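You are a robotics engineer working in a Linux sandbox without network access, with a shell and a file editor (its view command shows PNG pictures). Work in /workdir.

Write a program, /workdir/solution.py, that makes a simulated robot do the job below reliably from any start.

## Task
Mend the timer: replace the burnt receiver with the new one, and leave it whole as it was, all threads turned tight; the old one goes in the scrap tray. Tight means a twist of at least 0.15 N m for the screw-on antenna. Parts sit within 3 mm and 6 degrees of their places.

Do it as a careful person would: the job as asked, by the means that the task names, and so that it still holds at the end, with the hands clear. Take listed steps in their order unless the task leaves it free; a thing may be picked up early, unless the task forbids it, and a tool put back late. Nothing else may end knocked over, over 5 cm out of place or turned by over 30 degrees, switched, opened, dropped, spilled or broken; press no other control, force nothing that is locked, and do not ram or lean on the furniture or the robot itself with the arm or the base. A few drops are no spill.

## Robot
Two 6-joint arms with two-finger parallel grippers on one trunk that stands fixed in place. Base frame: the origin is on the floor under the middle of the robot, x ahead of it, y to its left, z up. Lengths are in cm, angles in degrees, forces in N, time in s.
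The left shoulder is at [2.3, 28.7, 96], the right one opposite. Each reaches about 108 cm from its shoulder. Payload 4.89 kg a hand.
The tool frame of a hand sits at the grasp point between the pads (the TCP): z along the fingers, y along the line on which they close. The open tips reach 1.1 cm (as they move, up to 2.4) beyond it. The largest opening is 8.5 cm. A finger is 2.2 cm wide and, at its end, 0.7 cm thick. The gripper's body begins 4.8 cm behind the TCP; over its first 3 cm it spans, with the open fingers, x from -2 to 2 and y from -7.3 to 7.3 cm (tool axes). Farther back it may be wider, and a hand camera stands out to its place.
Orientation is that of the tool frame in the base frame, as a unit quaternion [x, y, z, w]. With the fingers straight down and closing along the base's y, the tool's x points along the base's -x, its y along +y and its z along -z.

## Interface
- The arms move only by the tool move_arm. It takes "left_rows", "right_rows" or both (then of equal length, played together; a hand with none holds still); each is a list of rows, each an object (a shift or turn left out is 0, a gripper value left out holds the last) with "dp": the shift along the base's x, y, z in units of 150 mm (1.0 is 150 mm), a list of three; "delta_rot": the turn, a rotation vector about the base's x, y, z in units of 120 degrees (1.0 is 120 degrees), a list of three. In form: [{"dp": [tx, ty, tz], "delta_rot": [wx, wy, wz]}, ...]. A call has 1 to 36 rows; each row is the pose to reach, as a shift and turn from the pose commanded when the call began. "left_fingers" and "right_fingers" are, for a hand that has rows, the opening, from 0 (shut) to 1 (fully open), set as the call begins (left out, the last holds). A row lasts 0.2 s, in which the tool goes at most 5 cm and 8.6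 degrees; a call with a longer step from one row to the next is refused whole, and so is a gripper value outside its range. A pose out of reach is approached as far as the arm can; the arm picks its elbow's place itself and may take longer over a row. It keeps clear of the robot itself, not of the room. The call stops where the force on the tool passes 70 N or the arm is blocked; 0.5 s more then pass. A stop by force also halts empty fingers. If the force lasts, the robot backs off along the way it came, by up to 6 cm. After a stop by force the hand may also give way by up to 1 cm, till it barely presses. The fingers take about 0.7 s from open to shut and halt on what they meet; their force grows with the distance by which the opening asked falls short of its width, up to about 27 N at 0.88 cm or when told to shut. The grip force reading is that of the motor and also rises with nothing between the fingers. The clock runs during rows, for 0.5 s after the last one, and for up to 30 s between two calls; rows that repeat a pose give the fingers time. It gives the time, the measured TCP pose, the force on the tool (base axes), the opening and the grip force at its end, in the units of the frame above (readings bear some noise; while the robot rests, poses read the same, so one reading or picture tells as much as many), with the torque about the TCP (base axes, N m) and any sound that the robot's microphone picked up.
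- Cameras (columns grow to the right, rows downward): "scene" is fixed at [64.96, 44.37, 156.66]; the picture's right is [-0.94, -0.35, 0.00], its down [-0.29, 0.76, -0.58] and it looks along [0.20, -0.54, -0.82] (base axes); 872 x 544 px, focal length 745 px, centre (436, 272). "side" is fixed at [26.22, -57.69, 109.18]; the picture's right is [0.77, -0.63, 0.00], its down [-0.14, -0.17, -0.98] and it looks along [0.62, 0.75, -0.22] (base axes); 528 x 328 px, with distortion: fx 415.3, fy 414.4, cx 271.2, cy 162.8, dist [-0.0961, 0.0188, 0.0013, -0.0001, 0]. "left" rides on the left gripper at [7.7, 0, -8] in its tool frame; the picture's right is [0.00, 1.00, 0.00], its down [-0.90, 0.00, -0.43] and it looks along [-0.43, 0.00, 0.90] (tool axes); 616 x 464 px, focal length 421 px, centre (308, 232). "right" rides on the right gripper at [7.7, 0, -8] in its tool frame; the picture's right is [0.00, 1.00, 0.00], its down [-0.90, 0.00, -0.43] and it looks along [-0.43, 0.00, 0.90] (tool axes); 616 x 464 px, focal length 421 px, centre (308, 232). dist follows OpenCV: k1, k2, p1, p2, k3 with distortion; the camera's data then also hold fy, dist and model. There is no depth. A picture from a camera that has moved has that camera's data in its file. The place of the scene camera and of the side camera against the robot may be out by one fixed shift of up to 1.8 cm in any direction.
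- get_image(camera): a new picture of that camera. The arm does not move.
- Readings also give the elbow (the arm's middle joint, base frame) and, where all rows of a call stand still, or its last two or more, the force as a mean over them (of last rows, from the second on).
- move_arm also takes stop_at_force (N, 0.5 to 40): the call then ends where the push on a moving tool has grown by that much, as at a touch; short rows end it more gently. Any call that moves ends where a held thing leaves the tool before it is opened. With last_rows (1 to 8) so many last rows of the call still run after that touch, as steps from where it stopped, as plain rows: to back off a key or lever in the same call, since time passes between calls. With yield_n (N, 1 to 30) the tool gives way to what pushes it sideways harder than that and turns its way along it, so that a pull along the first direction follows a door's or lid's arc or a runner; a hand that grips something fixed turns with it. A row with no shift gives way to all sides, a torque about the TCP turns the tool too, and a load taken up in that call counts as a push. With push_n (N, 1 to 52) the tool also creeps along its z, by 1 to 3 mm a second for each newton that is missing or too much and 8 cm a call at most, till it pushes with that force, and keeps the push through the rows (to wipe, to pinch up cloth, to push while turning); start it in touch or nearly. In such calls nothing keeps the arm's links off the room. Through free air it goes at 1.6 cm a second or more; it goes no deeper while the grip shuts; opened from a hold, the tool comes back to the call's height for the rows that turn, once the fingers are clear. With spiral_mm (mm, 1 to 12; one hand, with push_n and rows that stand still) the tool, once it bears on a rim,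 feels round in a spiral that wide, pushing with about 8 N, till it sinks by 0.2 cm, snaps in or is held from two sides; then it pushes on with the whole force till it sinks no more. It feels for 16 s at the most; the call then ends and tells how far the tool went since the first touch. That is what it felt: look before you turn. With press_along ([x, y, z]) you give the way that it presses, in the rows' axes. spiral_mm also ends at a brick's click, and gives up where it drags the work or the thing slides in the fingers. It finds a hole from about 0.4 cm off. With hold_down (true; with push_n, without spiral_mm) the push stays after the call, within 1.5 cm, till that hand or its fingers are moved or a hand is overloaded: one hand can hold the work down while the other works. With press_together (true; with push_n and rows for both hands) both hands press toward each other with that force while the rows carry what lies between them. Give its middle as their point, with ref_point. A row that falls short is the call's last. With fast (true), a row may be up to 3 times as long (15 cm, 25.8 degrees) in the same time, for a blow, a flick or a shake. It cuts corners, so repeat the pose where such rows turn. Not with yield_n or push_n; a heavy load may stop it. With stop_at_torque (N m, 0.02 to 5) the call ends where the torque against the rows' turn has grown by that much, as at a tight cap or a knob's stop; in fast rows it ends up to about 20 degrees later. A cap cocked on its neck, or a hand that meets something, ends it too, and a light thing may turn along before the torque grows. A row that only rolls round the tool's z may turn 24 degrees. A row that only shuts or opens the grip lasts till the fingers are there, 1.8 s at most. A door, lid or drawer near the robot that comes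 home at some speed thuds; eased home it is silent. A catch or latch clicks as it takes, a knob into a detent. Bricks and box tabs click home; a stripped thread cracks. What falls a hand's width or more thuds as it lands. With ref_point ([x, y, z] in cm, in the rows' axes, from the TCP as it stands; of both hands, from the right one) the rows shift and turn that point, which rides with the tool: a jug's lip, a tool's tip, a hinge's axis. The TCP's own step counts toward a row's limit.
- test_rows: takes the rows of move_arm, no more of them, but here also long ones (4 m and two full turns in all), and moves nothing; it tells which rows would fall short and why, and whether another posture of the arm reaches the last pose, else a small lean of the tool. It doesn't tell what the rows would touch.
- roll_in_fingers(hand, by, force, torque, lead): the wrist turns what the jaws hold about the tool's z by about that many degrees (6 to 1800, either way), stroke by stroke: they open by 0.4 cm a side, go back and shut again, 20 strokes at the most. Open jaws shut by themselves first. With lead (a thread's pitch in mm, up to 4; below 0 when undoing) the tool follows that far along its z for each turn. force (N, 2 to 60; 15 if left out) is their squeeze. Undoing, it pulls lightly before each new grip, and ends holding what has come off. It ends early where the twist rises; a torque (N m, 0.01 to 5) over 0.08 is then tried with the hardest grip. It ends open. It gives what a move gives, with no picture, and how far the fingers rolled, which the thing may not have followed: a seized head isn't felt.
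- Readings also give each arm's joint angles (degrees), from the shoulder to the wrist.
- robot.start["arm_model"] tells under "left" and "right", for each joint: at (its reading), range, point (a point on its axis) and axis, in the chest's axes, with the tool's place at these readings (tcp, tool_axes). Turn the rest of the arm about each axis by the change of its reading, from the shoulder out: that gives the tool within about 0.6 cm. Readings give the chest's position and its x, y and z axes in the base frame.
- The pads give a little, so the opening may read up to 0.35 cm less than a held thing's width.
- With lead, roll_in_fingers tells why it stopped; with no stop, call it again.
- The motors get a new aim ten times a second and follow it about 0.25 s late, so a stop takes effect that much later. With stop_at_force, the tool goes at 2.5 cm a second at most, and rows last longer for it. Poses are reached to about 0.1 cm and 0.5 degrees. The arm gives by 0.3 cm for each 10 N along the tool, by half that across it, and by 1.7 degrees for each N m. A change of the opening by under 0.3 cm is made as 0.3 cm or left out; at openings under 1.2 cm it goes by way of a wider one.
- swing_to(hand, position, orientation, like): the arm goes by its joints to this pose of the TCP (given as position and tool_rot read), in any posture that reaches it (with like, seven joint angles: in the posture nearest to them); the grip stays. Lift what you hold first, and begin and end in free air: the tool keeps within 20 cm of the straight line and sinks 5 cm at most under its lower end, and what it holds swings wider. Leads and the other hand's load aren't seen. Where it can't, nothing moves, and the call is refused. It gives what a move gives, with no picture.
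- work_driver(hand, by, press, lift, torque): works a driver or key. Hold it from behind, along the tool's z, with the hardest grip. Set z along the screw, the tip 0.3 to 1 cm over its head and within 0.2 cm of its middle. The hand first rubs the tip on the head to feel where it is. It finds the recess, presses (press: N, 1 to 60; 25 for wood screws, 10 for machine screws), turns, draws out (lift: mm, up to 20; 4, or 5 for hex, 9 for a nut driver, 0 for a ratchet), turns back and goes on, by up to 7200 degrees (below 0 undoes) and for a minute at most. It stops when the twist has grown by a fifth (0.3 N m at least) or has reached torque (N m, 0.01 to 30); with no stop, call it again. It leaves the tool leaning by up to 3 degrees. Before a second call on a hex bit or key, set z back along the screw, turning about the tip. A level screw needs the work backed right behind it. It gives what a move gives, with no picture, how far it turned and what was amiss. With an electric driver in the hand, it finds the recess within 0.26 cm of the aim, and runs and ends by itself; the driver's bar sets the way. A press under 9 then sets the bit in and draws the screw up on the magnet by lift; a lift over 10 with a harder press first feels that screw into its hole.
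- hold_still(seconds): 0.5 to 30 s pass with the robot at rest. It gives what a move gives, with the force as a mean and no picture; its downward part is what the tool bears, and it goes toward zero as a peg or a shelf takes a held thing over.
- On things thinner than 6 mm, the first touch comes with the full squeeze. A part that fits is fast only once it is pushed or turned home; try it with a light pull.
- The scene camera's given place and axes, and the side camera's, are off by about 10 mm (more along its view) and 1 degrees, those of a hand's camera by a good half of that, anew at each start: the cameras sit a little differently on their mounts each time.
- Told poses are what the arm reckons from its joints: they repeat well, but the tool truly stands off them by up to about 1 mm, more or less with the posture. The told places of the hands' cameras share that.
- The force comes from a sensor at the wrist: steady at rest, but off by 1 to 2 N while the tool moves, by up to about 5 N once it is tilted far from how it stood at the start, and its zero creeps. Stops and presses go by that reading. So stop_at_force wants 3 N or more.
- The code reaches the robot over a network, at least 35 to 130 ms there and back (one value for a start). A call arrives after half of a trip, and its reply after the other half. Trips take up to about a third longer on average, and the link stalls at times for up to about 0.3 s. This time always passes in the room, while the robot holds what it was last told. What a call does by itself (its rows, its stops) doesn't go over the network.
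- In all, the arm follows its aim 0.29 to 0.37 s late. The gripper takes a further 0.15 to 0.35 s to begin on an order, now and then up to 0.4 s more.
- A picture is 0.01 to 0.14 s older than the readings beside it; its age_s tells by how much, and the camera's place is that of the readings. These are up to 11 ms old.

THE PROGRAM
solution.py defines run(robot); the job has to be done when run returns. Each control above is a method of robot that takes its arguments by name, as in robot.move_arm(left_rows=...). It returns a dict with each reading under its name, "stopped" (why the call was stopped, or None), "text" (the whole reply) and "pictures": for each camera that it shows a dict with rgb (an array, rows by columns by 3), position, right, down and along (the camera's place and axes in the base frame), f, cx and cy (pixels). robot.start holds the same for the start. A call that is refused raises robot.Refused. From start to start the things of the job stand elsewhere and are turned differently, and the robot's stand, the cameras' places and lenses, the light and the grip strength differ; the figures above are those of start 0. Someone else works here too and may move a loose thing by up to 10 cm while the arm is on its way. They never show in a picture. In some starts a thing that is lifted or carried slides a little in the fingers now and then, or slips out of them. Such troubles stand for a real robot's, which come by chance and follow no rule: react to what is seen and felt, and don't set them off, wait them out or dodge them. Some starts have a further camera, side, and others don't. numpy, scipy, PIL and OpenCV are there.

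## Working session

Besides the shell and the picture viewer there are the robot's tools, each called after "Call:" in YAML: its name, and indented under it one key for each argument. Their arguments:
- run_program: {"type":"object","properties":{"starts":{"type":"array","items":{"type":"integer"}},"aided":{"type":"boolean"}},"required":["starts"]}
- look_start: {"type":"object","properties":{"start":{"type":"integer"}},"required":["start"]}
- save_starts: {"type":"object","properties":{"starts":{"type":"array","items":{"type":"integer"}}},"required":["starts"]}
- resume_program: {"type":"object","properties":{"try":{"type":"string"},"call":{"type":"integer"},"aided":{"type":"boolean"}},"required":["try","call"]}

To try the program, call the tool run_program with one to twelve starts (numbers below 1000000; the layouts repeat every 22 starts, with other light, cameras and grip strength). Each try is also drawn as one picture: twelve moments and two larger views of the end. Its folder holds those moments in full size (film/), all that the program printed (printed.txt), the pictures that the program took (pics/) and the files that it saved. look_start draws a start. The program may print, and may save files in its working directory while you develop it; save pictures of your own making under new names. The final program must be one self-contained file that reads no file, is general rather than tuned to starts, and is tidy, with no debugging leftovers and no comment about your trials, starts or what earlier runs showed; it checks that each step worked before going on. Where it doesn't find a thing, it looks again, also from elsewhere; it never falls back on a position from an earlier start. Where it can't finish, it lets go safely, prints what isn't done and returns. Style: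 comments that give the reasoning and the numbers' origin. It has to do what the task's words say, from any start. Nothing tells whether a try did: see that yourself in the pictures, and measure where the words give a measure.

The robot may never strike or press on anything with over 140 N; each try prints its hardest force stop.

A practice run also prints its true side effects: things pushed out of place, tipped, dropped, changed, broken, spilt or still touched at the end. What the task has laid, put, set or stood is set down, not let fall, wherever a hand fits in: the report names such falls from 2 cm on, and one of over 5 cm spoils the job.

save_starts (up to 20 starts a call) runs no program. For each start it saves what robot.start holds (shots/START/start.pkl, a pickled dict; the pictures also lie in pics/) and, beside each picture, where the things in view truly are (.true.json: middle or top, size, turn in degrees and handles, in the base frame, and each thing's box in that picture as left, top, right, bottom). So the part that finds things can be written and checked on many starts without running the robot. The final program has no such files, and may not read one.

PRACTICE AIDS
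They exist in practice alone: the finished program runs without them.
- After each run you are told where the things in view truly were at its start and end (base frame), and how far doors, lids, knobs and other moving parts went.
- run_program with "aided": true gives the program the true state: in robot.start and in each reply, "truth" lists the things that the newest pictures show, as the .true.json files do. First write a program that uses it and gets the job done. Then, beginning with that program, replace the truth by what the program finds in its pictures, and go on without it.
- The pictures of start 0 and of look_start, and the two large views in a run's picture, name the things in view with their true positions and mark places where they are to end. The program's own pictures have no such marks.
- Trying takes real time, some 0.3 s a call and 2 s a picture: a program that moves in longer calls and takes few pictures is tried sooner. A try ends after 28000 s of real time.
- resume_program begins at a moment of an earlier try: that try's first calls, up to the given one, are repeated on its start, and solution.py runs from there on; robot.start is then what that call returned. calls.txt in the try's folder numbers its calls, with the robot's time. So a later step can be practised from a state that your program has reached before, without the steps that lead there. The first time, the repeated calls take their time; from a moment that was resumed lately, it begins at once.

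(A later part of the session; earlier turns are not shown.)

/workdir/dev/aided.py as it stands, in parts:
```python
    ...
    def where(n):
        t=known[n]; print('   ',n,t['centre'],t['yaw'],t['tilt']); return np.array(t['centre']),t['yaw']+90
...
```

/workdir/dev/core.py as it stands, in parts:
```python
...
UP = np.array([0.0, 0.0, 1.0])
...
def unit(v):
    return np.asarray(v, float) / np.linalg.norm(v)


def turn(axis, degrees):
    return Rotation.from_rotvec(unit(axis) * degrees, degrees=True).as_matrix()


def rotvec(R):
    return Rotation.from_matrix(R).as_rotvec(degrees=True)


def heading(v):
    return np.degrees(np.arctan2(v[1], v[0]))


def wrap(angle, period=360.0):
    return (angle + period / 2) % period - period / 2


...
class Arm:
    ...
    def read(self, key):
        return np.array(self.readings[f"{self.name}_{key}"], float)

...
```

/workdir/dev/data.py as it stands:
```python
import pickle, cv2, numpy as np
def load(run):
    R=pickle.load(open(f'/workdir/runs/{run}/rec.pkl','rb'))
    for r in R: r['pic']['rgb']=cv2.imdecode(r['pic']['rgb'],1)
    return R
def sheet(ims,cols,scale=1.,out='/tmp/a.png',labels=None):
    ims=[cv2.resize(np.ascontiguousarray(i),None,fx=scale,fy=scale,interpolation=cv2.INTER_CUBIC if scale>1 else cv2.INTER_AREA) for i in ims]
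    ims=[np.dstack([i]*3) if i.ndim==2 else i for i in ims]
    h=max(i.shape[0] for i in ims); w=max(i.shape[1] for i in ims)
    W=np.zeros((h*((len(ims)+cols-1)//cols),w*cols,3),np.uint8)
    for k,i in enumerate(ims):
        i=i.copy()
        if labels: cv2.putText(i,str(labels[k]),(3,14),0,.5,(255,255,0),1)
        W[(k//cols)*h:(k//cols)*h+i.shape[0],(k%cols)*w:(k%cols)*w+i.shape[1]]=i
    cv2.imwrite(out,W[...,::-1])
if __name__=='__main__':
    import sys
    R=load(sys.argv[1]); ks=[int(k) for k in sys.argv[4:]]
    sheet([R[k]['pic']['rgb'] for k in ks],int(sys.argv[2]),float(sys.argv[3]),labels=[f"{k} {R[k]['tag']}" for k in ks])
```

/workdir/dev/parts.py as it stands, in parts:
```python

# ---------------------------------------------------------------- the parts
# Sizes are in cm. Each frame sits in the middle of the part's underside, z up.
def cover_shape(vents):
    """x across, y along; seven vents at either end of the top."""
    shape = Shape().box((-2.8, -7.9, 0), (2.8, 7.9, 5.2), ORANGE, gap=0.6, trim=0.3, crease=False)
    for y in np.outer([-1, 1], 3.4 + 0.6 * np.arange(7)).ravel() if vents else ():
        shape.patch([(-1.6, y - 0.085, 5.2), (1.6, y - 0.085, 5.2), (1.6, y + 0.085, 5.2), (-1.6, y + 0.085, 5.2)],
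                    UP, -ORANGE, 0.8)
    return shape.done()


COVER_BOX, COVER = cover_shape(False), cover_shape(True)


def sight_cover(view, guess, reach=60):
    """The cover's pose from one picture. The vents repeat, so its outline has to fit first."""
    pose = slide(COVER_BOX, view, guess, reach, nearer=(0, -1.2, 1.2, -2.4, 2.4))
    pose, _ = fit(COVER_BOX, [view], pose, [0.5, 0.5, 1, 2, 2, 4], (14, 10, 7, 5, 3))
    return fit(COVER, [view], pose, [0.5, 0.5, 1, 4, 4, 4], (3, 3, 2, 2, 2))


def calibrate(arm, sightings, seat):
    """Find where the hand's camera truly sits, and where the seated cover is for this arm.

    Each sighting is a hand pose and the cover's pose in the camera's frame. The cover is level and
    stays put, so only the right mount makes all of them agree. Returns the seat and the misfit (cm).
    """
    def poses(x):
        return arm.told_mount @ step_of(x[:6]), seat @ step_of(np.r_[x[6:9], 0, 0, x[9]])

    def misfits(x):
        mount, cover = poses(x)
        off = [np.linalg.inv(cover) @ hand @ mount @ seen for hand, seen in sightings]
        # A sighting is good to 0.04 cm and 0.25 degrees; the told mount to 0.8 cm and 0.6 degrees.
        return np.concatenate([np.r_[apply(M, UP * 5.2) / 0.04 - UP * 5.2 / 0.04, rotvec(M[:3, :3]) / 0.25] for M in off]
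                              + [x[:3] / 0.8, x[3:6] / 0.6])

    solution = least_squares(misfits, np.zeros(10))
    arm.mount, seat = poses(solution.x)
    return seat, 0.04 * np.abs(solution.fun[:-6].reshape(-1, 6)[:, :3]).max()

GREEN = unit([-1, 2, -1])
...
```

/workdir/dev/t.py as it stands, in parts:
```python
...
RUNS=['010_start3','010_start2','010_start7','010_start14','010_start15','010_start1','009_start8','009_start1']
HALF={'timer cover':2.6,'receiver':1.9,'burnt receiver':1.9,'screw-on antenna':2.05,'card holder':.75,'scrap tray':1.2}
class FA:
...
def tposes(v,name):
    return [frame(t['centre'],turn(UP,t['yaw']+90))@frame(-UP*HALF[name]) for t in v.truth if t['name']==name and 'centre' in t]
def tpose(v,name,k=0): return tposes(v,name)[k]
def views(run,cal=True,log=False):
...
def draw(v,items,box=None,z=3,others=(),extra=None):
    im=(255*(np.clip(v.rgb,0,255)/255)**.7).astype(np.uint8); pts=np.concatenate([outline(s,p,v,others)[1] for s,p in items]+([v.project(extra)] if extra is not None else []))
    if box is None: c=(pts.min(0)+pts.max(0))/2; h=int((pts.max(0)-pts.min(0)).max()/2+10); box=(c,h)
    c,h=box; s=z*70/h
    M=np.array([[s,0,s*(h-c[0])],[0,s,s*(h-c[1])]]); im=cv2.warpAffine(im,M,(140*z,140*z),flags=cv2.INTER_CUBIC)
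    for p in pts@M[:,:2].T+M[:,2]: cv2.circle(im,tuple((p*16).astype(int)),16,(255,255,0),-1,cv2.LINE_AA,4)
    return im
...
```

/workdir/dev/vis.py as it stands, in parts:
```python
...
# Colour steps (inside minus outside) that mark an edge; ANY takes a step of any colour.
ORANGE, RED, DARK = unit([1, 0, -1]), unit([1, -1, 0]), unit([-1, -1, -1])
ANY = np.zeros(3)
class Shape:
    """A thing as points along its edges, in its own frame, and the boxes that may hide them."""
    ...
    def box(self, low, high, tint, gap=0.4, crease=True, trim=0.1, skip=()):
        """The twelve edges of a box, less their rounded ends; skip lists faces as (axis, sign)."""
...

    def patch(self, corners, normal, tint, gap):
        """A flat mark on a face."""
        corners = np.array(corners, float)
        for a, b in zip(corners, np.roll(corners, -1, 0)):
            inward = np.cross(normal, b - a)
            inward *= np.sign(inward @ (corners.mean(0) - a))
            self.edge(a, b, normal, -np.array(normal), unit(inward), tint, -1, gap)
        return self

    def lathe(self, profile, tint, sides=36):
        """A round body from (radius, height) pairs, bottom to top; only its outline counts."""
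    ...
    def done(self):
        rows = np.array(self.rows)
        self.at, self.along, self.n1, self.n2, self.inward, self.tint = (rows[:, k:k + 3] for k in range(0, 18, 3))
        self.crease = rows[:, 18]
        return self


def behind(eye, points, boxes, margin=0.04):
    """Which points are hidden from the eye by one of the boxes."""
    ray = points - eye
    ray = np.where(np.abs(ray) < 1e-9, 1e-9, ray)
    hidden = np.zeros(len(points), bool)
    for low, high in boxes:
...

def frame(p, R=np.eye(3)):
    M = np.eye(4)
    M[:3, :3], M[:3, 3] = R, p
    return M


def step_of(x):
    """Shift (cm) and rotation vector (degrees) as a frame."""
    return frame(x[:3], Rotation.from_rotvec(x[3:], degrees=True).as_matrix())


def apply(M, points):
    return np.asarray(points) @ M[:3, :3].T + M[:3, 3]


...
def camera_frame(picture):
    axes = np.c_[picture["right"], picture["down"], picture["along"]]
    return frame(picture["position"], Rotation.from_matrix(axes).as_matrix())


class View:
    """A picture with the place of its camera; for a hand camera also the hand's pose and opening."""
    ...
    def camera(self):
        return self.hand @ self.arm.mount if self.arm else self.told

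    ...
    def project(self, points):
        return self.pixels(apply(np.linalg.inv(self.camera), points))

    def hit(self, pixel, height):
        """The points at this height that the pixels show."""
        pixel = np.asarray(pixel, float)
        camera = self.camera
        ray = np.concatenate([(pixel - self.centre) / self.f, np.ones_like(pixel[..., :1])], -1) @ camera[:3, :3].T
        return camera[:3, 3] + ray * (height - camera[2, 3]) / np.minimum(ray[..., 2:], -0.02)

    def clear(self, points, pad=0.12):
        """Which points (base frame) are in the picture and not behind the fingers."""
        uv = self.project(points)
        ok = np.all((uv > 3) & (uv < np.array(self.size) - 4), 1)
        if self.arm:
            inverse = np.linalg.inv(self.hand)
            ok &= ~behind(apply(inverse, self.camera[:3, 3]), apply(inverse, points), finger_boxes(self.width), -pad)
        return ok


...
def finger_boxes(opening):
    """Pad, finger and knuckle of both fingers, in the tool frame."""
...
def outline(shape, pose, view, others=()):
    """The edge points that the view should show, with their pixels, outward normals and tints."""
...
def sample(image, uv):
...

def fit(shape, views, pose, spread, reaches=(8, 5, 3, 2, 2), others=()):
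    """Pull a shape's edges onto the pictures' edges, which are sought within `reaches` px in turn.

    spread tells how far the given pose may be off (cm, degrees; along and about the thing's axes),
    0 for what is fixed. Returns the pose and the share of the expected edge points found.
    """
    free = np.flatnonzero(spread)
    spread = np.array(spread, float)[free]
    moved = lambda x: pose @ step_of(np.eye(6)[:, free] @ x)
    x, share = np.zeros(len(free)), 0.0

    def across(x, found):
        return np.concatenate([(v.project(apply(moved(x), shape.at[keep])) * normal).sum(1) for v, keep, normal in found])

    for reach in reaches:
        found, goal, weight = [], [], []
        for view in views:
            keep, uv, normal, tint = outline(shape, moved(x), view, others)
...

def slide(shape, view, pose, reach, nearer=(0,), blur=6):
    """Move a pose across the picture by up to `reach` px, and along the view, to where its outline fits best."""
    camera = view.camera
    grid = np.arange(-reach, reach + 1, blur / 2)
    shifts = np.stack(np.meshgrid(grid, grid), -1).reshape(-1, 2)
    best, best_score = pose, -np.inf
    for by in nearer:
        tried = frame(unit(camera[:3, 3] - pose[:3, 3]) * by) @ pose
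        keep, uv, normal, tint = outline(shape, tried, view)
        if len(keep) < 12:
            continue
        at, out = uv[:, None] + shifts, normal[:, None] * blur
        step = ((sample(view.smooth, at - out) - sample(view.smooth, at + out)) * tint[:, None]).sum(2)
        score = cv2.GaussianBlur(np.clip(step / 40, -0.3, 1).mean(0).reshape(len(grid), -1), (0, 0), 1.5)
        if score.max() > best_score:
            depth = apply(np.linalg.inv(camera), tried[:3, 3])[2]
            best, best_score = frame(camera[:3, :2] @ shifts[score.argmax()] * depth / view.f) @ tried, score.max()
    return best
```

View /tmp/a.png

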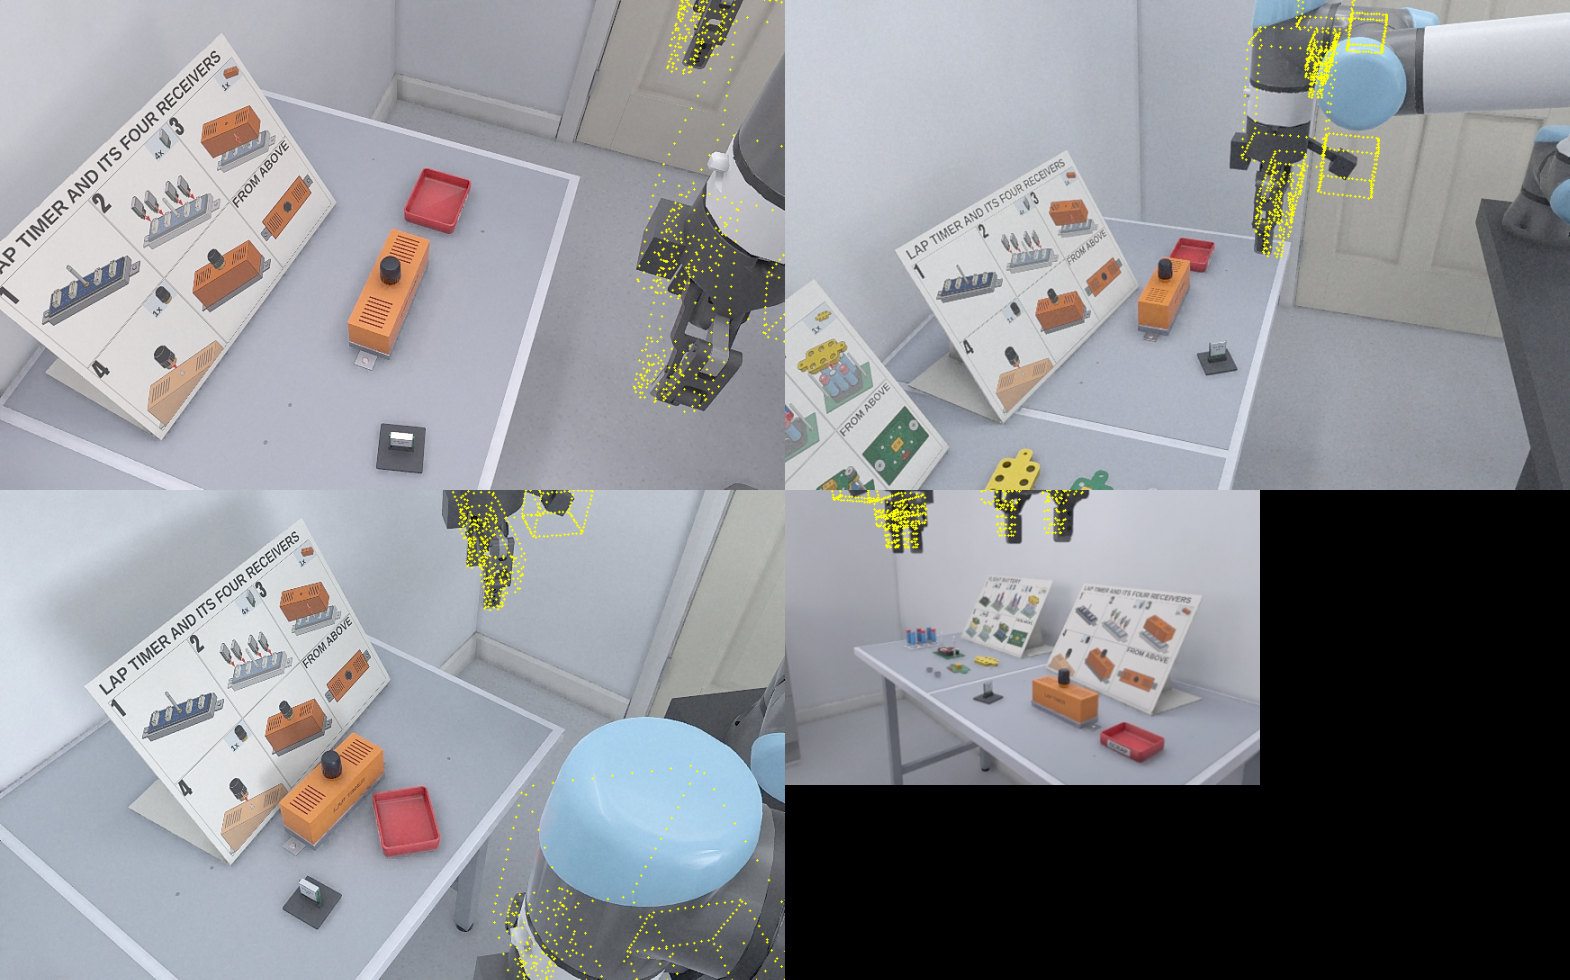

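```bash
cd /workdir; python3 - <<'E'
s=open('/workdir/dev/vis.py').read()
s=s.replace('''        self.crease = rows[:, 18]
        return self
''','''        self.crease = rows[:, 18]
        self.low, self.high = self.at.min(0), self.at.max(0)
        self.middle = (self.low + self.high) / 2
        return self

    def resting(self, R):
        """The pose in which it lies on the plane z = 0 when turned by R, its middle over the origin."""
        return frame(-np.r_[(R @ self.middle)[:2], (self.at @ R[2]).min()], R)
''')
s=s.replace('''    def clear(self, points, pad=0.12):''','''    def open_sight(self):
        """The pixels that the fingers don't cover."""
        mask = np.ones(self.size[::-1], np.uint8)
        for low, high in finger_boxes(self.width) if self.arm else ():
            uv = self.project(apply(self.hand, corners(low - 0.25, high + 0.25)))
            cv2.fillConvexPoly(mask, cv2.convexHull(uv.astype(np.int32)), 0)
        return mask > 0

    def clear(self, points, pad=0.1):''')
s=s.replace('''def frame(p, R=np.eye(3)):''','''def corners(low, high, n=2):
    """A box's corners, or with n > 2 a lattice that fills it."""
    return np.stack(np.meshgrid(*np.linspace(low, high, n).T), -1).reshape(-1, 3)


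def frame(p, R=np.eye(3)):''')
s=s.replace('''    def patch(self, corners, normal, tint, gap):
        """A flat mark on a face."""
        corners = np.array(corners, float)
        for a, b in zip(corners, np.roll(corners, -1, 0)):
            inward = np.cross(normal, b - a)
            inward *= np.sign(inward @ (corners.mean(0) - a))''','''    def patch(self, points, normal, tint, gap):
        """A flat mark on a face."""
        points = np.array(points, float)
        for a, b in zip(points, np.roll(points, -1, 0)):
            inward = np.cross(normal, b - a)
            inward *= np.sign(inward @ (points.mean(0) - a))''')
s=s.replace('''def fit(shape, views, pose, spread, reaches=(8, 5, 3, 2, 2), others=()):''','''def fit(shape, views, pose, spread, reaches=(8, 5, 3, 2, 2), others=(), axes=None):''')
s=s.replace('''    spread tells how far the given pose may be off (cm, degrees; along and about the thing's axes),
    0 for what is fixed. Returns the pose and the share of the expected edge points found.''','''    spread tells how far the given pose may be off (cm, degrees; along and about the thing's own axes
    or the given ones), 0 for what is fixed. Returns the pose and the share of its edges found.''')
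s=s.replace('''    moved = lambda x: pose @ step_of(np.eye(6)[:, free] @ x)
''','''    pivot = frame(apply(pose, shape.middle), pose[:3, :3] if axes is None else axes)
    inside = np.linalg.inv(pivot) @ pose
    moved = lambda x: pivot @ step_of(np.eye(6)[:, free] @ x) @ inside
''')
a=s.index('def slide(')
s=s[:a]+'''def slide(shape, view, pose, reach, blur, axes=None):
    """Shift a pose by up to `reach` cm, across the view or along two given axes, to where its edges
    show best when seen `blur` px coarsely. Returns a score of at most 1 and the pose."""
    keep, uv, normal, tint = outline(shape, pose, view)
    if len(keep) < 12:
        return -1.0, pose
    uv, normal, tint = (a[::1 + len(keep) // 120] for a in (uv, normal, tint))
    axes = view.camera[:3, :2].T if axes is None else axes
    middle = apply(pose, shape.middle)
    per_cm = view.project(middle + axes) - view.project(middle)
    n = int(np.ceil(reach * np.linalg.norm(per_cm, axis=1).max() / blur * 1.4))
    grid = np.linspace(-reach, reach, 2 * n + 1)
    moves = np.stack(np.meshgrid(grid, grid), -1).reshape(-1, 2)
    at, out = uv[:, None] + moves @ per_cm, normal[:, None] * blur
    step = sample(view.smooth, at - out) - sample(view.smooth, at + out)
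    strength = np.where(tint.any(1)[:, None], (step * tint[:, None]).sum(2), np.linalg.norm(step, axis=2) - 5)
    score = cv2.GaussianBlur(np.clip(strength / 30, -0.3, 1).mean(0).reshape(len(grid), -1), (0, 0), 0.8)
    return score.max(), frame(moves[score.argmax()] @ axes) @ pose


def best_of(scored, count=1):
    return [pose for _, pose in sorted(scored, key=lambda pair: -pair[0])[:count]]


def blobs(view, mask):
    """Middle pixel and pixel count of each patch in the mask, the largest first."""
    mask = cv2.morphologyEx((mask & view.open_sight()).astype(np.uint8), cv2.MORPH_CLOSE, np.ones((5, 5)))
    _, _, stats, middles = cv2.connectedComponentsWithStats(mask)
    return sorted(zip(middles[1:], stats[1:, cv2.CC_STAT_AREA]), key=lambda blob: -blob[1])


def hued(view, low, high, saturation=0.4):
    hue, sat, value = cv2.split(cv2.cvtColor(view.smooth / 255, cv2.COLOR_RGB2HSV))
    return (wrap(hue) > low) & (wrap(hue) < high) & (sat > saturation) & (value > 0.1)


def blackish(view):
    """Less than half as bright as most of the picture."""
    value = view.smooth.max(2)
    return value < 0.5 * np.percentile(value, 65)
'''
open('/workdir/dev/vis.py','w').write(s)
open('/workdir/dev/parts.py','w').write('''

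# ---------------------------------------------------------------- the parts
# Sizes are the parts' own, in cm. Each frame sits in the middle of the part's underside, z up.
def cover_shape(vents):
    """x across, y along; seven vents at either end of the top."""
    shape = Shape().box((-2.8, -7.9, 0), (2.8, 7.9, 5.2), ORANGE, gap=0.6, trim=0.3, crease=False)
    for y in np.outer([-1, 1], 3.4 + 0.6 * np.arange(7)).ravel() if vents else ():
        shape.patch([(-1.6, y - 0.085, 5.2), (1.6, y - 0.085, 5.2), (1.6, y + 0.085, 5.2), (-1.6, y + 0.085, 5.2)],
                    UP, -ORANGE, 0.8)
    return shape.done()


def card_shape(can, board):
    """x along the slot, y through the card: the metal can, the circuit board and its tongue."""
    return (Shape().box((-1.3, -0.4, 1.4), (1.3, 0.4, 3.8), can, gap=0.12, trim=0.06)
            .box((-1.5, -0.08, 0.8), (1.5, 0.08, 3.8), board, gap=0.12, trim=0.02, crease=False)
            .box((-1.1, -0.08, 0), (1.1, 0.08, 0.8), ANY, gap=0.12, trim=0.02, crease=False, skip=[(2, 1)]).done())


def sockets_shape():
    """The four beige sockets, in the timer's frame (x to the back, y along it, z = 0 on the table)."""
    shape = Shape()
    for y in SLOTS:
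        shape.box((-1.58, y - 0.47, 2.1), (1.58, y + 0.47, 2.9), unit([1, 1, 0]), gap=0.15, trim=0.05)
    return shape.done()


SLOTS = (-5.8, -2.6, 2.6, 5.8)
SEAT_COVER, SEAT_CARD, SEAT_ANTENNA, STUD_TOP, HOLDER_CARD = 1.4, 2.2, 6.6, 7.4, 0.8   # heights over the table
COVER_BOX, COVER = cover_shape(False), cover_shape(True)
CARD, BURNT = card_shape(ANY, GREEN), card_shape(DARK, DARK)
SOCKETS = sockets_shape()
HOLDER = Shape().box((-2.8, -2.8, 0), (2.8, 2.8, 0.5), DARK, gap=0.3, trim=0.3, crease=False).done()
TRAY = Shape().box((-4, -4.8, 0), (4, 4.8, 2.4), RED, gap=0.4, trim=0.8, crease=False).done()
# The antenna's black body; its narrower brass foot, 0.9 cm high, hardly shows from above.
ANTENNA = Shape().lathe([(1.39, 0.92), (1.39, 2.0), (1.31, 3.53), (1.02, 4.1)], DARK).done()
LEVEL = np.eye(3)


def nearer(view, pose, by):
    return frame(unit(view.camera[:3, 3] - pose[:3, 3]) * by) @ pose


def spot_cover(view):
    """Places where a picture shows the upright cover, best first; its size tells how far away it is.

    The leaflet's drawings of it are half its size, so they come out far below any table.
    """
    found = []
    for pixel, area in blobs(view, hued(view, 8, 40))[:6]:
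        distance = view.f * np.sqrt(110 / area)          # it shows about 110 cm2 from any side
        if distance > 190:
            break
        middle = apply(view.camera, np.r_[(pixel - view.centre) / view.f, 1] * distance)
        tries = [slide(COVER_BOX, view, nearer(view, frame(middle - UP * 2.6, turn(UP, yaw)), by * distance), 3, 5)
                 for yaw in range(0, 180, 10) for by in (-0.16, -0.08, 0, 0.08, 0.16, 0.28)]
        for pose in best_of(tries, 3):
            pose, share = fit(COVER_BOX, [view], pose, [4, 4, 4, 0, 0, 6], (8, 6, 4, 3, 2))
            if share > 0.5 and pose[2, 3] > 45:
                found.append((share, pose))
    return best_of(found, 6)


def sight_cover(view, guess, reach=3.5):
    """The cover's pose from one picture. The vents repeat, so its outline has to fit first."""
    pose, = best_of(slide(COVER_BOX, view, nearer(view, guess, by), reach, 6) for by in np.linspace(-1, 1, 7) * reach)
    pose, _ = fit(COVER_BOX, [view], pose, [0.5, 0.5, 1, 2, 2, 4], (14, 10, 7, 5, 3))
    return fit(COVER, [view], pose, [0.5, 0.5, 1, 4, 4, 4], (3, 3, 2, 2, 2))


def calibrate(arm, sightings, seat):
    """Find where the hand's camera truly sits, and where the seated cover is for this arm.

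    Each sighting is a hand pose and the cover's pose in the camera's frame. The cover is level and
    stays put, so only the right mount makes all of them agree. Returns the seat and the misfit (cm).
    """
    def poses(x):
        return arm.told_mount @ step_of(x[:6]), seat @ step_of(np.r_[x[6:9], 0, 0, x[9]])

    def misfits(x):
        mount, cover = poses(x)
        off = [frame(-UP * 5.2) @ np.linalg.inv(cover) @ hand @ mount @ seen @ frame(UP * 5.2) for hand, seen in sightings]
        # A sighting of the top is good to 0.04 cm and 0.25 degrees; the told mount to 0.8 cm and 0.6 degrees.
        return np.concatenate([np.r_[M[:3, 3] / 0.04, rotvec(M[:3, :3]) / 0.25] for M in off] + [x[:3] / 0.8, x[3:6] / 0.6])

    solution = least_squares(misfits, np.zeros(10))
    arm.mount, cover = poses(solution.x)
    return cover, 0.04 * np.abs(solution.fun[:-6].reshape(-1, 6)[:, :3]).max()


class Thing:
    """A loose thing: how it looks, how it can lie, and where it was last seen."""

    def __init__(self, name, shape, mask, area, blur, stances, period=180):
        self.name, self.shape, self.mask, self.area, self.blur = name, shape, mask, area, blur
        self.stances, self.period = stances, period
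        self.pose = None

    middle = property(lambda self: apply(self.pose, self.shape.middle))

    def detect(self, view, floor, where=lambda p: True):
        """(share, pose) for each patch of its colour and size, taken to lie on a floor at this height."""
        found = []
        for pixel, count in blobs(view, self.mask(view))[:25]:
            spot = view.hit(pixel, floor + self.shape.middle[2] / 2)
            area = count * (np.linalg.norm(spot - view.camera[:3, 3]) / view.f) ** 2
            if not (self.area[0] < area < self.area[1] and where(spot)):
                continue
            tries = [slide(self.shape, view, frame([*spot[:2], floor], turn(UP, yaw)) @ stance, 2.2, self.blur, LEVEL[:2])
                     for stance in self.stances for yaw in range(0, self.period, 10)]
            fits = [fit(self.shape, [view], pose, [0.5, 0.5, 0, 0, 0, 8], (self.blur + 2, 4, 3, 2, 2), axes=LEVEL)
                    for pose in best_of(tries, 4)]
            found.append(max(fits, key=lambda pair: pair[1])[::-1])
        return sorted(found, key=lambda pair: -pair[0])


class TableMap:
    """Which parts of the table top round the timer were seen to be bare, in cells of 0.25 cm."""

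    def __init__(self, timer, views):
        self.timer, self.grid = timer, np.arange(-40, 40, 0.25)
        cells = np.stack(np.meshgrid(self.grid, self.grid, [0.0], indexing="ij"), -1)[:, :, 0]
        # The strips before and behind the timer are mostly bare; from there the even surface is followed
        # until an edge ends it: a thing, the leaflet or the table's rim.
        seed = (np.abs(np.abs(cells[..., 0]) - 5) < 1) & (np.abs(cells[..., 1]) < 9)
        self.bare = np.zeros(seed.shape, bool)
        for view in views + views:
            uv = view.project(apply(timer, cells))
            shown = sample(np.pad(view.open_sight()[3:-3, 3:-3], 3).astype(np.uint8) * 255, uv) > 250
            colour = np.log(cv2.GaussianBlur(sample(view.smooth, uv), (0, 0), 0.8) + 10)
            grey = np.ptp(colour, axis=2) < 0.35
            even = np.hypot(*np.gradient(colour, axis=(0, 1))).max(2) < 0.025
            regions, _ = ndimage.label(shown & grey & even)
            overlap = np.bincount(regions[(seed & (cells[..., 0] < 0)) | self.bare], minlength=regions.max() + 1)
            overlap[0] = 0
            self.bare |= overlap[regions] > max(60, overlap.max() / 4)
        # Specks and scratches under about 1 cm across are no obstacles.
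        holes, _ = ndimage.label(~self.bare)
        self.bare |= np.bincount(holes.ravel())[holes] < 40
        self.clear = ndimage.distance_transform_edt(self.bare) * 0.25

    def room(self, points):
        """How far each point is from anything but bare table."""
        index = np.round((apply(np.linalg.inv(self.timer), points)[..., :2] - self.grid[0]) / 0.25).astype(int)
        index = np.clip(index, 0, len(self.grid) - 1)
        return self.clear[index[..., 0], index[..., 1]]


def things():
    flat, on_side, on_top = turn([1, 0, 0], 90), turn([0, 1, 0], 90), turn([1, 0, 0], 180)
    lying = [CARD.resting(R) for R in (flat, flat.T, on_side, on_side.T, on_top)]
    return (Thing("antenna", ANTENNA, blackish, (2.5, 30), 4, [np.eye(4), ANTENNA.resting(flat), ANTENNA.resting(flat.T)]),
            Thing("cover", COVER_BOX, lambda view: hued(view, 8, 40), (25, 260), 6, [np.eye(4)]),
            Thing("burnt receiver", BURNT, blackish, (1, 30), 2.5, lying),
            Thing("new receiver", CARD, lambda view: hued(view, 90, 175, 0.3), (0.08, 6), 2.5, lying),
            Thing("holder", HOLDER, blackish, (10, 60), 4, [np.eye(4)], 90),
            Thing("scrap tray", TRAY, lambda view: hued(view, -30, 8), (25, 180), 6, [np.eye(4)]))
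''')
s=open('/workdir/dev/vis.py').read()
s=s.replace("ORANGE, RED, DARK = unit([1, 0, -1]), unit([1, -1, 0]), unit([-1, -1, -1])","ORANGE, RED, GREEN, DARK = unit([1, 0, -1]), unit([1, -1, 0]), unit([-1, 2, -1]), unit([-1, -1, -1])")
open('/workdir/dev/vis.py','w').write(s)
E
cat > /tmp/x.py <<'E'
import sys; sys.path.insert(0,'/workdir/dev')
from t import *
import json,glob
for s in range(22):
    d=pickle.load(open(f'/workdir/shots/{s}/start.pkl','rb'))
    tr=[t for f in glob.glob(f'/workdir/shots/{s}/**/*.true.json',recursive=True) for t in (lambda j:j if isinstance(j,list) else j['things'])(json.load(open(f))) if t['name']=='timer cover'][0]
    o=[]
    for cam in('scene','left','right','side'):
        A=None
        if cam in('left','right'):
            A=FA(cam); A.pose=frame(d[cam+'_position'],Rotation.from_quat(d[cam+'_tool_rot']).as_matrix()); A.width=8.5; A.mount=np.linalg.inv(A.pose)@camera_frame(d['pictures'][cam])
        t0=time.time(); c=spot_cover(View(d['pictures'][cam],A))
        o.append(f"{cam[:2]} {len(c)} "+(f"{(apply(c[0],UP*2.6)-tr['centre']).round(1)} {wrap(heading(c[0][:3,0])-tr['yaw']-90,180):.0f} {time.time()-t0:.1f}s" if c else ''))
    print(s,' | '.join(o))
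E
python3 /tmp/x.py
```

```text
0 sc 3 [-0.7  0.1  1.2] -0 1.2s | le 3 [ 1.8 -0.7 -0.7] -0 0.5s | ri 3 [-0.2 -0.8 -0.6] 1 0.5s | si 6 [ 1.5  0.  -1.6] 0 0.5s
1 sc 5 [0.2 0.8 0.4] 0 1.2s | le 2 [ 21.6 -25.4 -26.4] -0 0.6s | ri 1 [ 14.4  15.1 -13.3] 0 0.5s | si 3 [-0.3  0.8  0.1] -1 0.2s
2 sc 3 [ 1.7 -0.2 -0.3] 1 0.9s | le 5 [ 49.   -3.9 -23.5] -23 0.6s | ri 0  | si 6 [1.4 0.4 0.2] 0 0.7s
3 sc 3 [ 0.6 -0.6 -0.1] -0 1.1s | le 0  | ri 3 [ 52.6  -3.  -26.7] 4 0.5s | si 3 [ 1.5 -0.9  0.9] 2 0.4s
4 sc 1 [ 0.4 -0.7 -0.8] 1 1.0s | le 2 [ 41.7  22.2 -19.6] -7 0.4s | ri 2 [ 22.4  23.7 -27. ] -0 0.2s | si 3 [ 0.3 -0.4 -2.2] 1 0.2s
5 sc 2 [ 1.7 -0.4  0. ] 0 0.3s | le 6 [ 0.5  0.3 -0.2] 0 0.8s | ri 3 [ 0.7 -0.4 -0.9] 0 0.2s | si 6 [ 1.9  0.6 -0.6] -0 0.3s
6 sc 3 [ 0.1 -0.6 -0.9] -0 0.4s | le 2 [0.3 0.1 0.2] 0 0.3s | ri 2 [ 1.9  8.  -1.1] -1 0.5s | si 6 [ 1.4  2.3 -1.8] 1 0.6s
7 sc 3 [-0.3 -0.7 -0. ] 0 0.7s | le 0  | ri 0  | si 6 [ 1.7  0.1 -0.6] -1 0.5s
8 sc 3 [ 1.2 -0.7 -2.8] 1 0.9s | le 0  | ri 3 [ 12.8  12.7 -16.5] 1 0.2s | si 3 [ 7.7 -8.4 -1.8] -2 0.1s
9 sc 3 [ 0.1 -2.1  0.4] -0 0.9s | le 6 [ 0.3 -0.5 -0.8] -0 0.9s | ri 1 [ 18.4  27.5 -22.3] 0 0.2s | si 6 [ 1.7 -0.  -0.2] -0 0.4s
10 sc 3 [ 1.1  0.1 -1.5] 0 0.7s | le 5 [ 47.6  -3.6 -24.5] -8 0.3s | ri 4 [ 52.2 -12.  -23.4] -5 0.4s | si 6 [ 0.9  1.4 -1.3] 0 0.5s
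11 sc 3 [ 0.1  0.8 -0. ] -1 0.2s | le 1 [ 26.7  -3.8 -19.3] -90 0.1s | ri 0  | si 2 [-0.3  0.4 -0.9] 0 0.3s
12 sc 3 [0.1 0.4 0.4] 0 0.7s | le 6 [ 25.3  -8.4 -26.8] -1 0.4s | ri 3 [ 55.6  -4.8 -24. ] -1 0.3s | si 2 [ 7.   8.6 -7.5] 6 0.1s
13 sc 6 [-2.6 -0.2 -0.1] 0 0.6s | le 6 [ 0.4 -0.1 -0. ] -0 0.6s | ri 2 [ 5.5 -3.3 -1.1] -88 0.2s | si 5 [-0.1  1.4  0. ] 0 0.3s
14 sc 3 [ 0.  -0.4 -0.2] 0 0.5s | le 0  | ri 5 [ 0.3  0.4 -1.9] 0 0.9s | si 2 [ 23.8   1.2 -12.5] 5 0.1s
15 sc 4 [-2.1 -0.6  2. ] 0 0.8s | le 3 [ 0.3 -0.1 -1. ] -0 0.3s | ri 0  | si 5 [ 0.6 -0.2 -1.9] 1 0.2s
16 sc 3 [ 2.7 -0.2 -2.7] 1 0.8s | le 6 [-0.2 -0.9 -1.1] -0 0.6s | ri 6 [ 47.7  -8.6 -22.2] 3 0.3s | si 3 [ 2.8 -1.  -2.5] -5 0.1s
17 sc 3 [-0.7 -0.8 -0.6] -1 1.0s | le 6 [-0.7  0.6 -0.2] 0 0.9s | ri 0  | si 6 [-0.1  0.6  0.8] -2 0.5s
18 sc 3 [ 2.7 -2.5 -3.1] 0 1.0s | le 2 [ 26.4  -5.1 -18.8] 65 0.2s | ri 3 [-0.7  0.  -1.2] -1 0.3s | si 2 [ 1.7  1.2 -1.6] 0 0.2s
19 sc 3 [ 1.3 -1.  -1.2] -1 1.1s | le 3 [-0.1 -0.6 -0.1] -0 0.4s | ri 2 [ 50.2   4.5 -22.1] -16 0.4s | si 6 [ 1.1 -0.8  0.4] 1 0.4s
20 sc 3 [-0.1  1.7 -2.4] -0 0.6s | le 3 [-0.7 -0.2  0.1] 1 0.4s | ri 3 [ 0.9  0.9 -0.8] -0 0.5s | si 3 [ 0.4  2.4 -1.3] -0 0.2s
21 sc 3 [-0.7  0.9  3.2] 0 0.6s | le 3 [ 0.6  0.4 -1.2] 0 0.5s | ri 2 [ 19.3  20.2 -24.3] -0 0.2s | si 3 [ 0.   2.  -1.2] 1 0.3s
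```

```bash
cd /workdir; cat > /tmp/x.py <<'E'
import sys; sys.path.insert(0,'/workdir/dev')
from t import *
ant,cov,burnt,card,holder,tray=things(); ims=[]
for run in RUNS:
    V=[v for v in views(run) if v.arm and v.arm.timer is not None]; T=V[0].arm.timer
    S=[v for v in V if v.tag in('survey','calib')]
    M=TableMap(T,S); im=np.dstack([M.bare*120+np.clip(M.clear,0,10)*13]*3).astype(np.uint8); im[149:171,128:192,0]=255; ims.append(im[::-1,::-1])
    inv=np.linalg.inv(T)
    for th,name,tags in((tray,'scrap tray',('survey','tray_done')),(holder,'card holder',('survey','holder_far')),(ant,'screw-on antenna',('ant_parked','ant2_above')),(cov,'timer cover',('cov_parked','cov2_above')),(card,'receiver',('dropped',)),(burnt,'burnt receiver',('tray_done',))):
        o=[]
        for v in V:
            if v.tag in tags:
                t0=time.time(); r=th.detect(v,T[2,3]+(.4 if th is burnt else 0)); tp=tposes(v,name)
                if not r: o.append('-' if not tp else 'MISS'); continue
                sh,P=r[0]; c=apply(P,th.shape.middle)
                if tp:
                    Q=min(tp,key=lambda Q:np.linalg.norm(Q[:3,3]-c)); e=(c-apply(Q,UP*HALF[name]))[:2]; dy=wrap(heading(P[:3,0])-heading(Q[:3,0]),90)
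                    o.append(f"{sh:.2f}/{r[1][0] if len(r)>1 else 0:.2f} e{np.linalg.norm(e):.2f} {dy:.0f}")
                else: o.append(f"{sh:.2f} FALSE")
        if o: print(run[4:],name[:8],' | '.join(o))
sheet(ims,4)
E
python3 /tmp/x.py
```

```text
start3 scrap tr 0.75/0.00 e0.88 0 | 0.78/0.00 e0.06 0 | 1.00/0.00 e0.12 1
start3 card hol 0.97/0.60 e0.02 -1 | 0.90/0.62 e0.25 1 | 0.79/0.66 e0.10 -0
start3 screw-on 1.00/0.45 e0.04 -12 | 0.98/0.42 e0.07 -12
start3 timer co 1.00/0.00 e0.05 0 | 1.00/0.00 e0.04 0
start3 burnt re 0.72/0.64 e0.13 44
start2 scrap tr 0.83 FALSE | 0.78/0.00 e0.21 1 | 0.62/0.00 e1.02 -0
start2 card hol 0.97/0.00 e0.25 1 | 1.00/0.00 e0.55 -0 | 0.75/0.70 e0.12 0
start2 screw-on 0.71/0.23 e0.26 14
start2 timer co 0.50/0.00 e0.08 -0 | 0.50/0.00 e0.09 -0
start2 receiver MISS
start2 burnt re 0.56/0.56 e13.84 20
start7 scrap tr 0.60/0.00 e0.12 -1 | 0.51/0.00 e0.26 4 | 0.61/0.00 e0.13 1
start7 card hol 0.78/0.00 e0.07 -1 | 0.87 FALSE | 0.75/0.31 e0.07 1
start7 screw-on 0.97/0.42 e0.04 -14 | 0.97/0.42 e0.02 -14
start7 timer co 1.00/0.00 e0.06 -0 | 0.98/0.00 e0.07 -0
start7 burnt re 0.84/0.81 e0.04 -38
start14 scrap tr 0.72/0.00 e0.09 0 | 0.72/0.00 e0.14 0
start14 card hol 0.96/0.41 e0.17 -0 | 0.75/0.57 e0.09 0
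start14 screw-on 0.97/0.58 e0.07 -19 | 1.00/0.42 e0.06 1
start14 timer co 1.00/0.00 e0.08 0 | 1.00/0.00 e0.09 0
start14 burnt re 0.78/0.70 e78.54 41
start15 scrap tr 0.51/0.00 e0.12 -0 | 0.81/0.00 e0.06 -0
start15 card hol 0.96/0.44 e0.09 -1 | 0.76/0.64 e0.06 -0
start15 screw-on 0.98/0.68 e0.07 -11 | 0.97/0.70 e0.08 -11
start15 timer co 1.00/0.00 e0.03 -0 | 1.00/0.00 e0.04 -0
start15 burnt re 0.78/0.67 e0.08 12
start1 scrap tr 0.48/0.00 e2.27 9 | 0.78/0.00 e0.28 0 | 0.53/0.00 e0.14 -0
start1 card hol 0.97/0.46 e0.02 0 | 0.89/0.00 e0.05 -1 | 0.79/0.67 e0.05 -0
start1 screw-on 1.00/0.00 e0.02 -34
start1 timer co 1.00/0.00 e0.04 0
start1 receiver 0.64/0.00 e4.05 7
start1 burnt re 0.51/0.45 e28.76 -31
start8 scrap tr 0.85 FALSE | 0.73/0.00 e0.11 -0 | 0.78/0.00 e0.09 0
start8 card hol 0.90/0.49 e0.18 -2 | 0.71 FALSE | 0.81/0.78 e12.95 25
start8 screw-on 1.00/0.58 e0.06 -19 | 0.95/0.39 e0.07 -19
start8 timer co 0.76/0.00 e0.16 -0 | 0.60/0.00 e0.17 0
start8 burnt re 0.65/0.58 e13.77 -18
start1 scrap tr 0.47/0.00 e2.22 10 | 0.78/0.00 e0.24 0
start1 card hol 0.96/0.47 e0.02 1 | 0.89/0.00 e0.05 -1
start1 receiver 0.54/0.00 e1.91 -1
```

View /tmp/a.png

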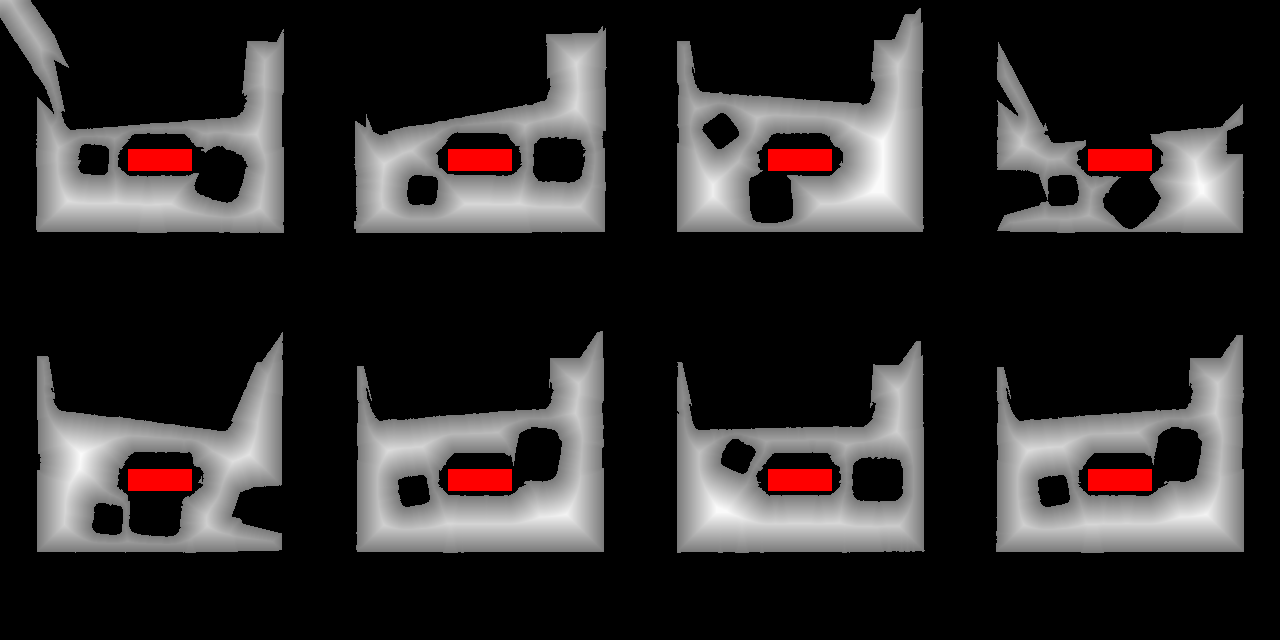

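```bash
cd /workdir; cat > /tmp/x.py <<'E'
import sys; sys.path.insert(0,'/workdir/dev')
from t import *
ant,cov,burnt,card,holder,tray=things(); ims=[]; lab=[]
for run,th,tag,k in(('010_start1',tray,'survey',0),('010_start1',tray,'tray_done',0),('010_start2',tray,'tray_done',0),('010_start3',tray,'tray_done',0),
   ('010_start3',burnt,'tray_done',0),('010_start1',burnt,'tray_done',0),('010_start1',card,'dropped',0),('009_start1',card,'dropped',0),('010_start2',cov,'cov2_above',0),('009_start8',holder,'holder_far',0),('010_start14',burnt,'tray_done',0),('010_start2',burnt,'tray_done',0)):
    V=[v for v in views(run) if v.arm]; T=V[0].arm.timer; v=[v for v in V if v.tag==tag][k]
    r=th.detect(v,T[2,3]+(.4 if th is burnt else 0))
    if th is burnt: r.sort(key=lambda q:np.linalg.norm(q[1][:3,3]-tpose(v,'scrap tray')[:3,3]))
    if th is card: print([t for t in v.truth if t['name']=='receiver'],r[0][1])
    c=v.project(apply(r[0][1],th.shape.middle))
    ims.append(draw(v,[(th.shape,r[0][1])],box=(c,90) if th in(burnt,card) else None)); lab.append(f"{run} {th.name} {r[0][0]:.2f}")
sheet(ims,4,labels=lab)
E
python3 /tmp/x.py
```

```text
[{'name': 'receiver', 'centre': [77.5, 5.8, 78.1], 'size': [0.8, 3.0, 3.8], 'yaw': -90.0, 'tilt': 0, 'foot_top_z': [76.2, 80.0]}, {'name': 'receiver', 'centre': [77.5, 2.6, 78.1], 'size': [0.8, 3.0, 3.8], 'yaw': -90.0, 'tilt': 0, 'foot_top_z': [76.2, 80.0]}, {'name': 'receiver', 'centre': [64.6, 10.5, 75.5], 'size': [0.8, 3.0, 3.8], 'yaw': -69.0, 'tilt': 90, 'foot_top_z': [74.0, 77.0]}, {'name': 'receiver', 'centre': [77.5, -5.8, 78.1], 'size': [0.8, 3.0, 3.8], 'yaw': -90.0, 'tilt': 0, 'foot_top_z': [76.2, 80.0]}] [[ 0.992  0.126  0.    80.799]
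 [ 0.126 -0.992 -0.    -8.152]
 [ 0.     0.    -1.    77.82 ]
 [ 0.     0.     0.     1.   ]]
[{'name': 'receiver', 'centre': [74.6, 16.3, 76.7], 'size': [0.8, 3.0, 3.8], 'yaw': -80.0, 'tilt': 0, 'foot_top_z': [74.8, 78.6]}] [[ 0.989  0.149  0.    75.719]
 [ 0.149 -0.989 -0.    17.852]
 [ 0.     0.    -1.    77.861]
 [ 0.     0.     0.     1.   ]]
```

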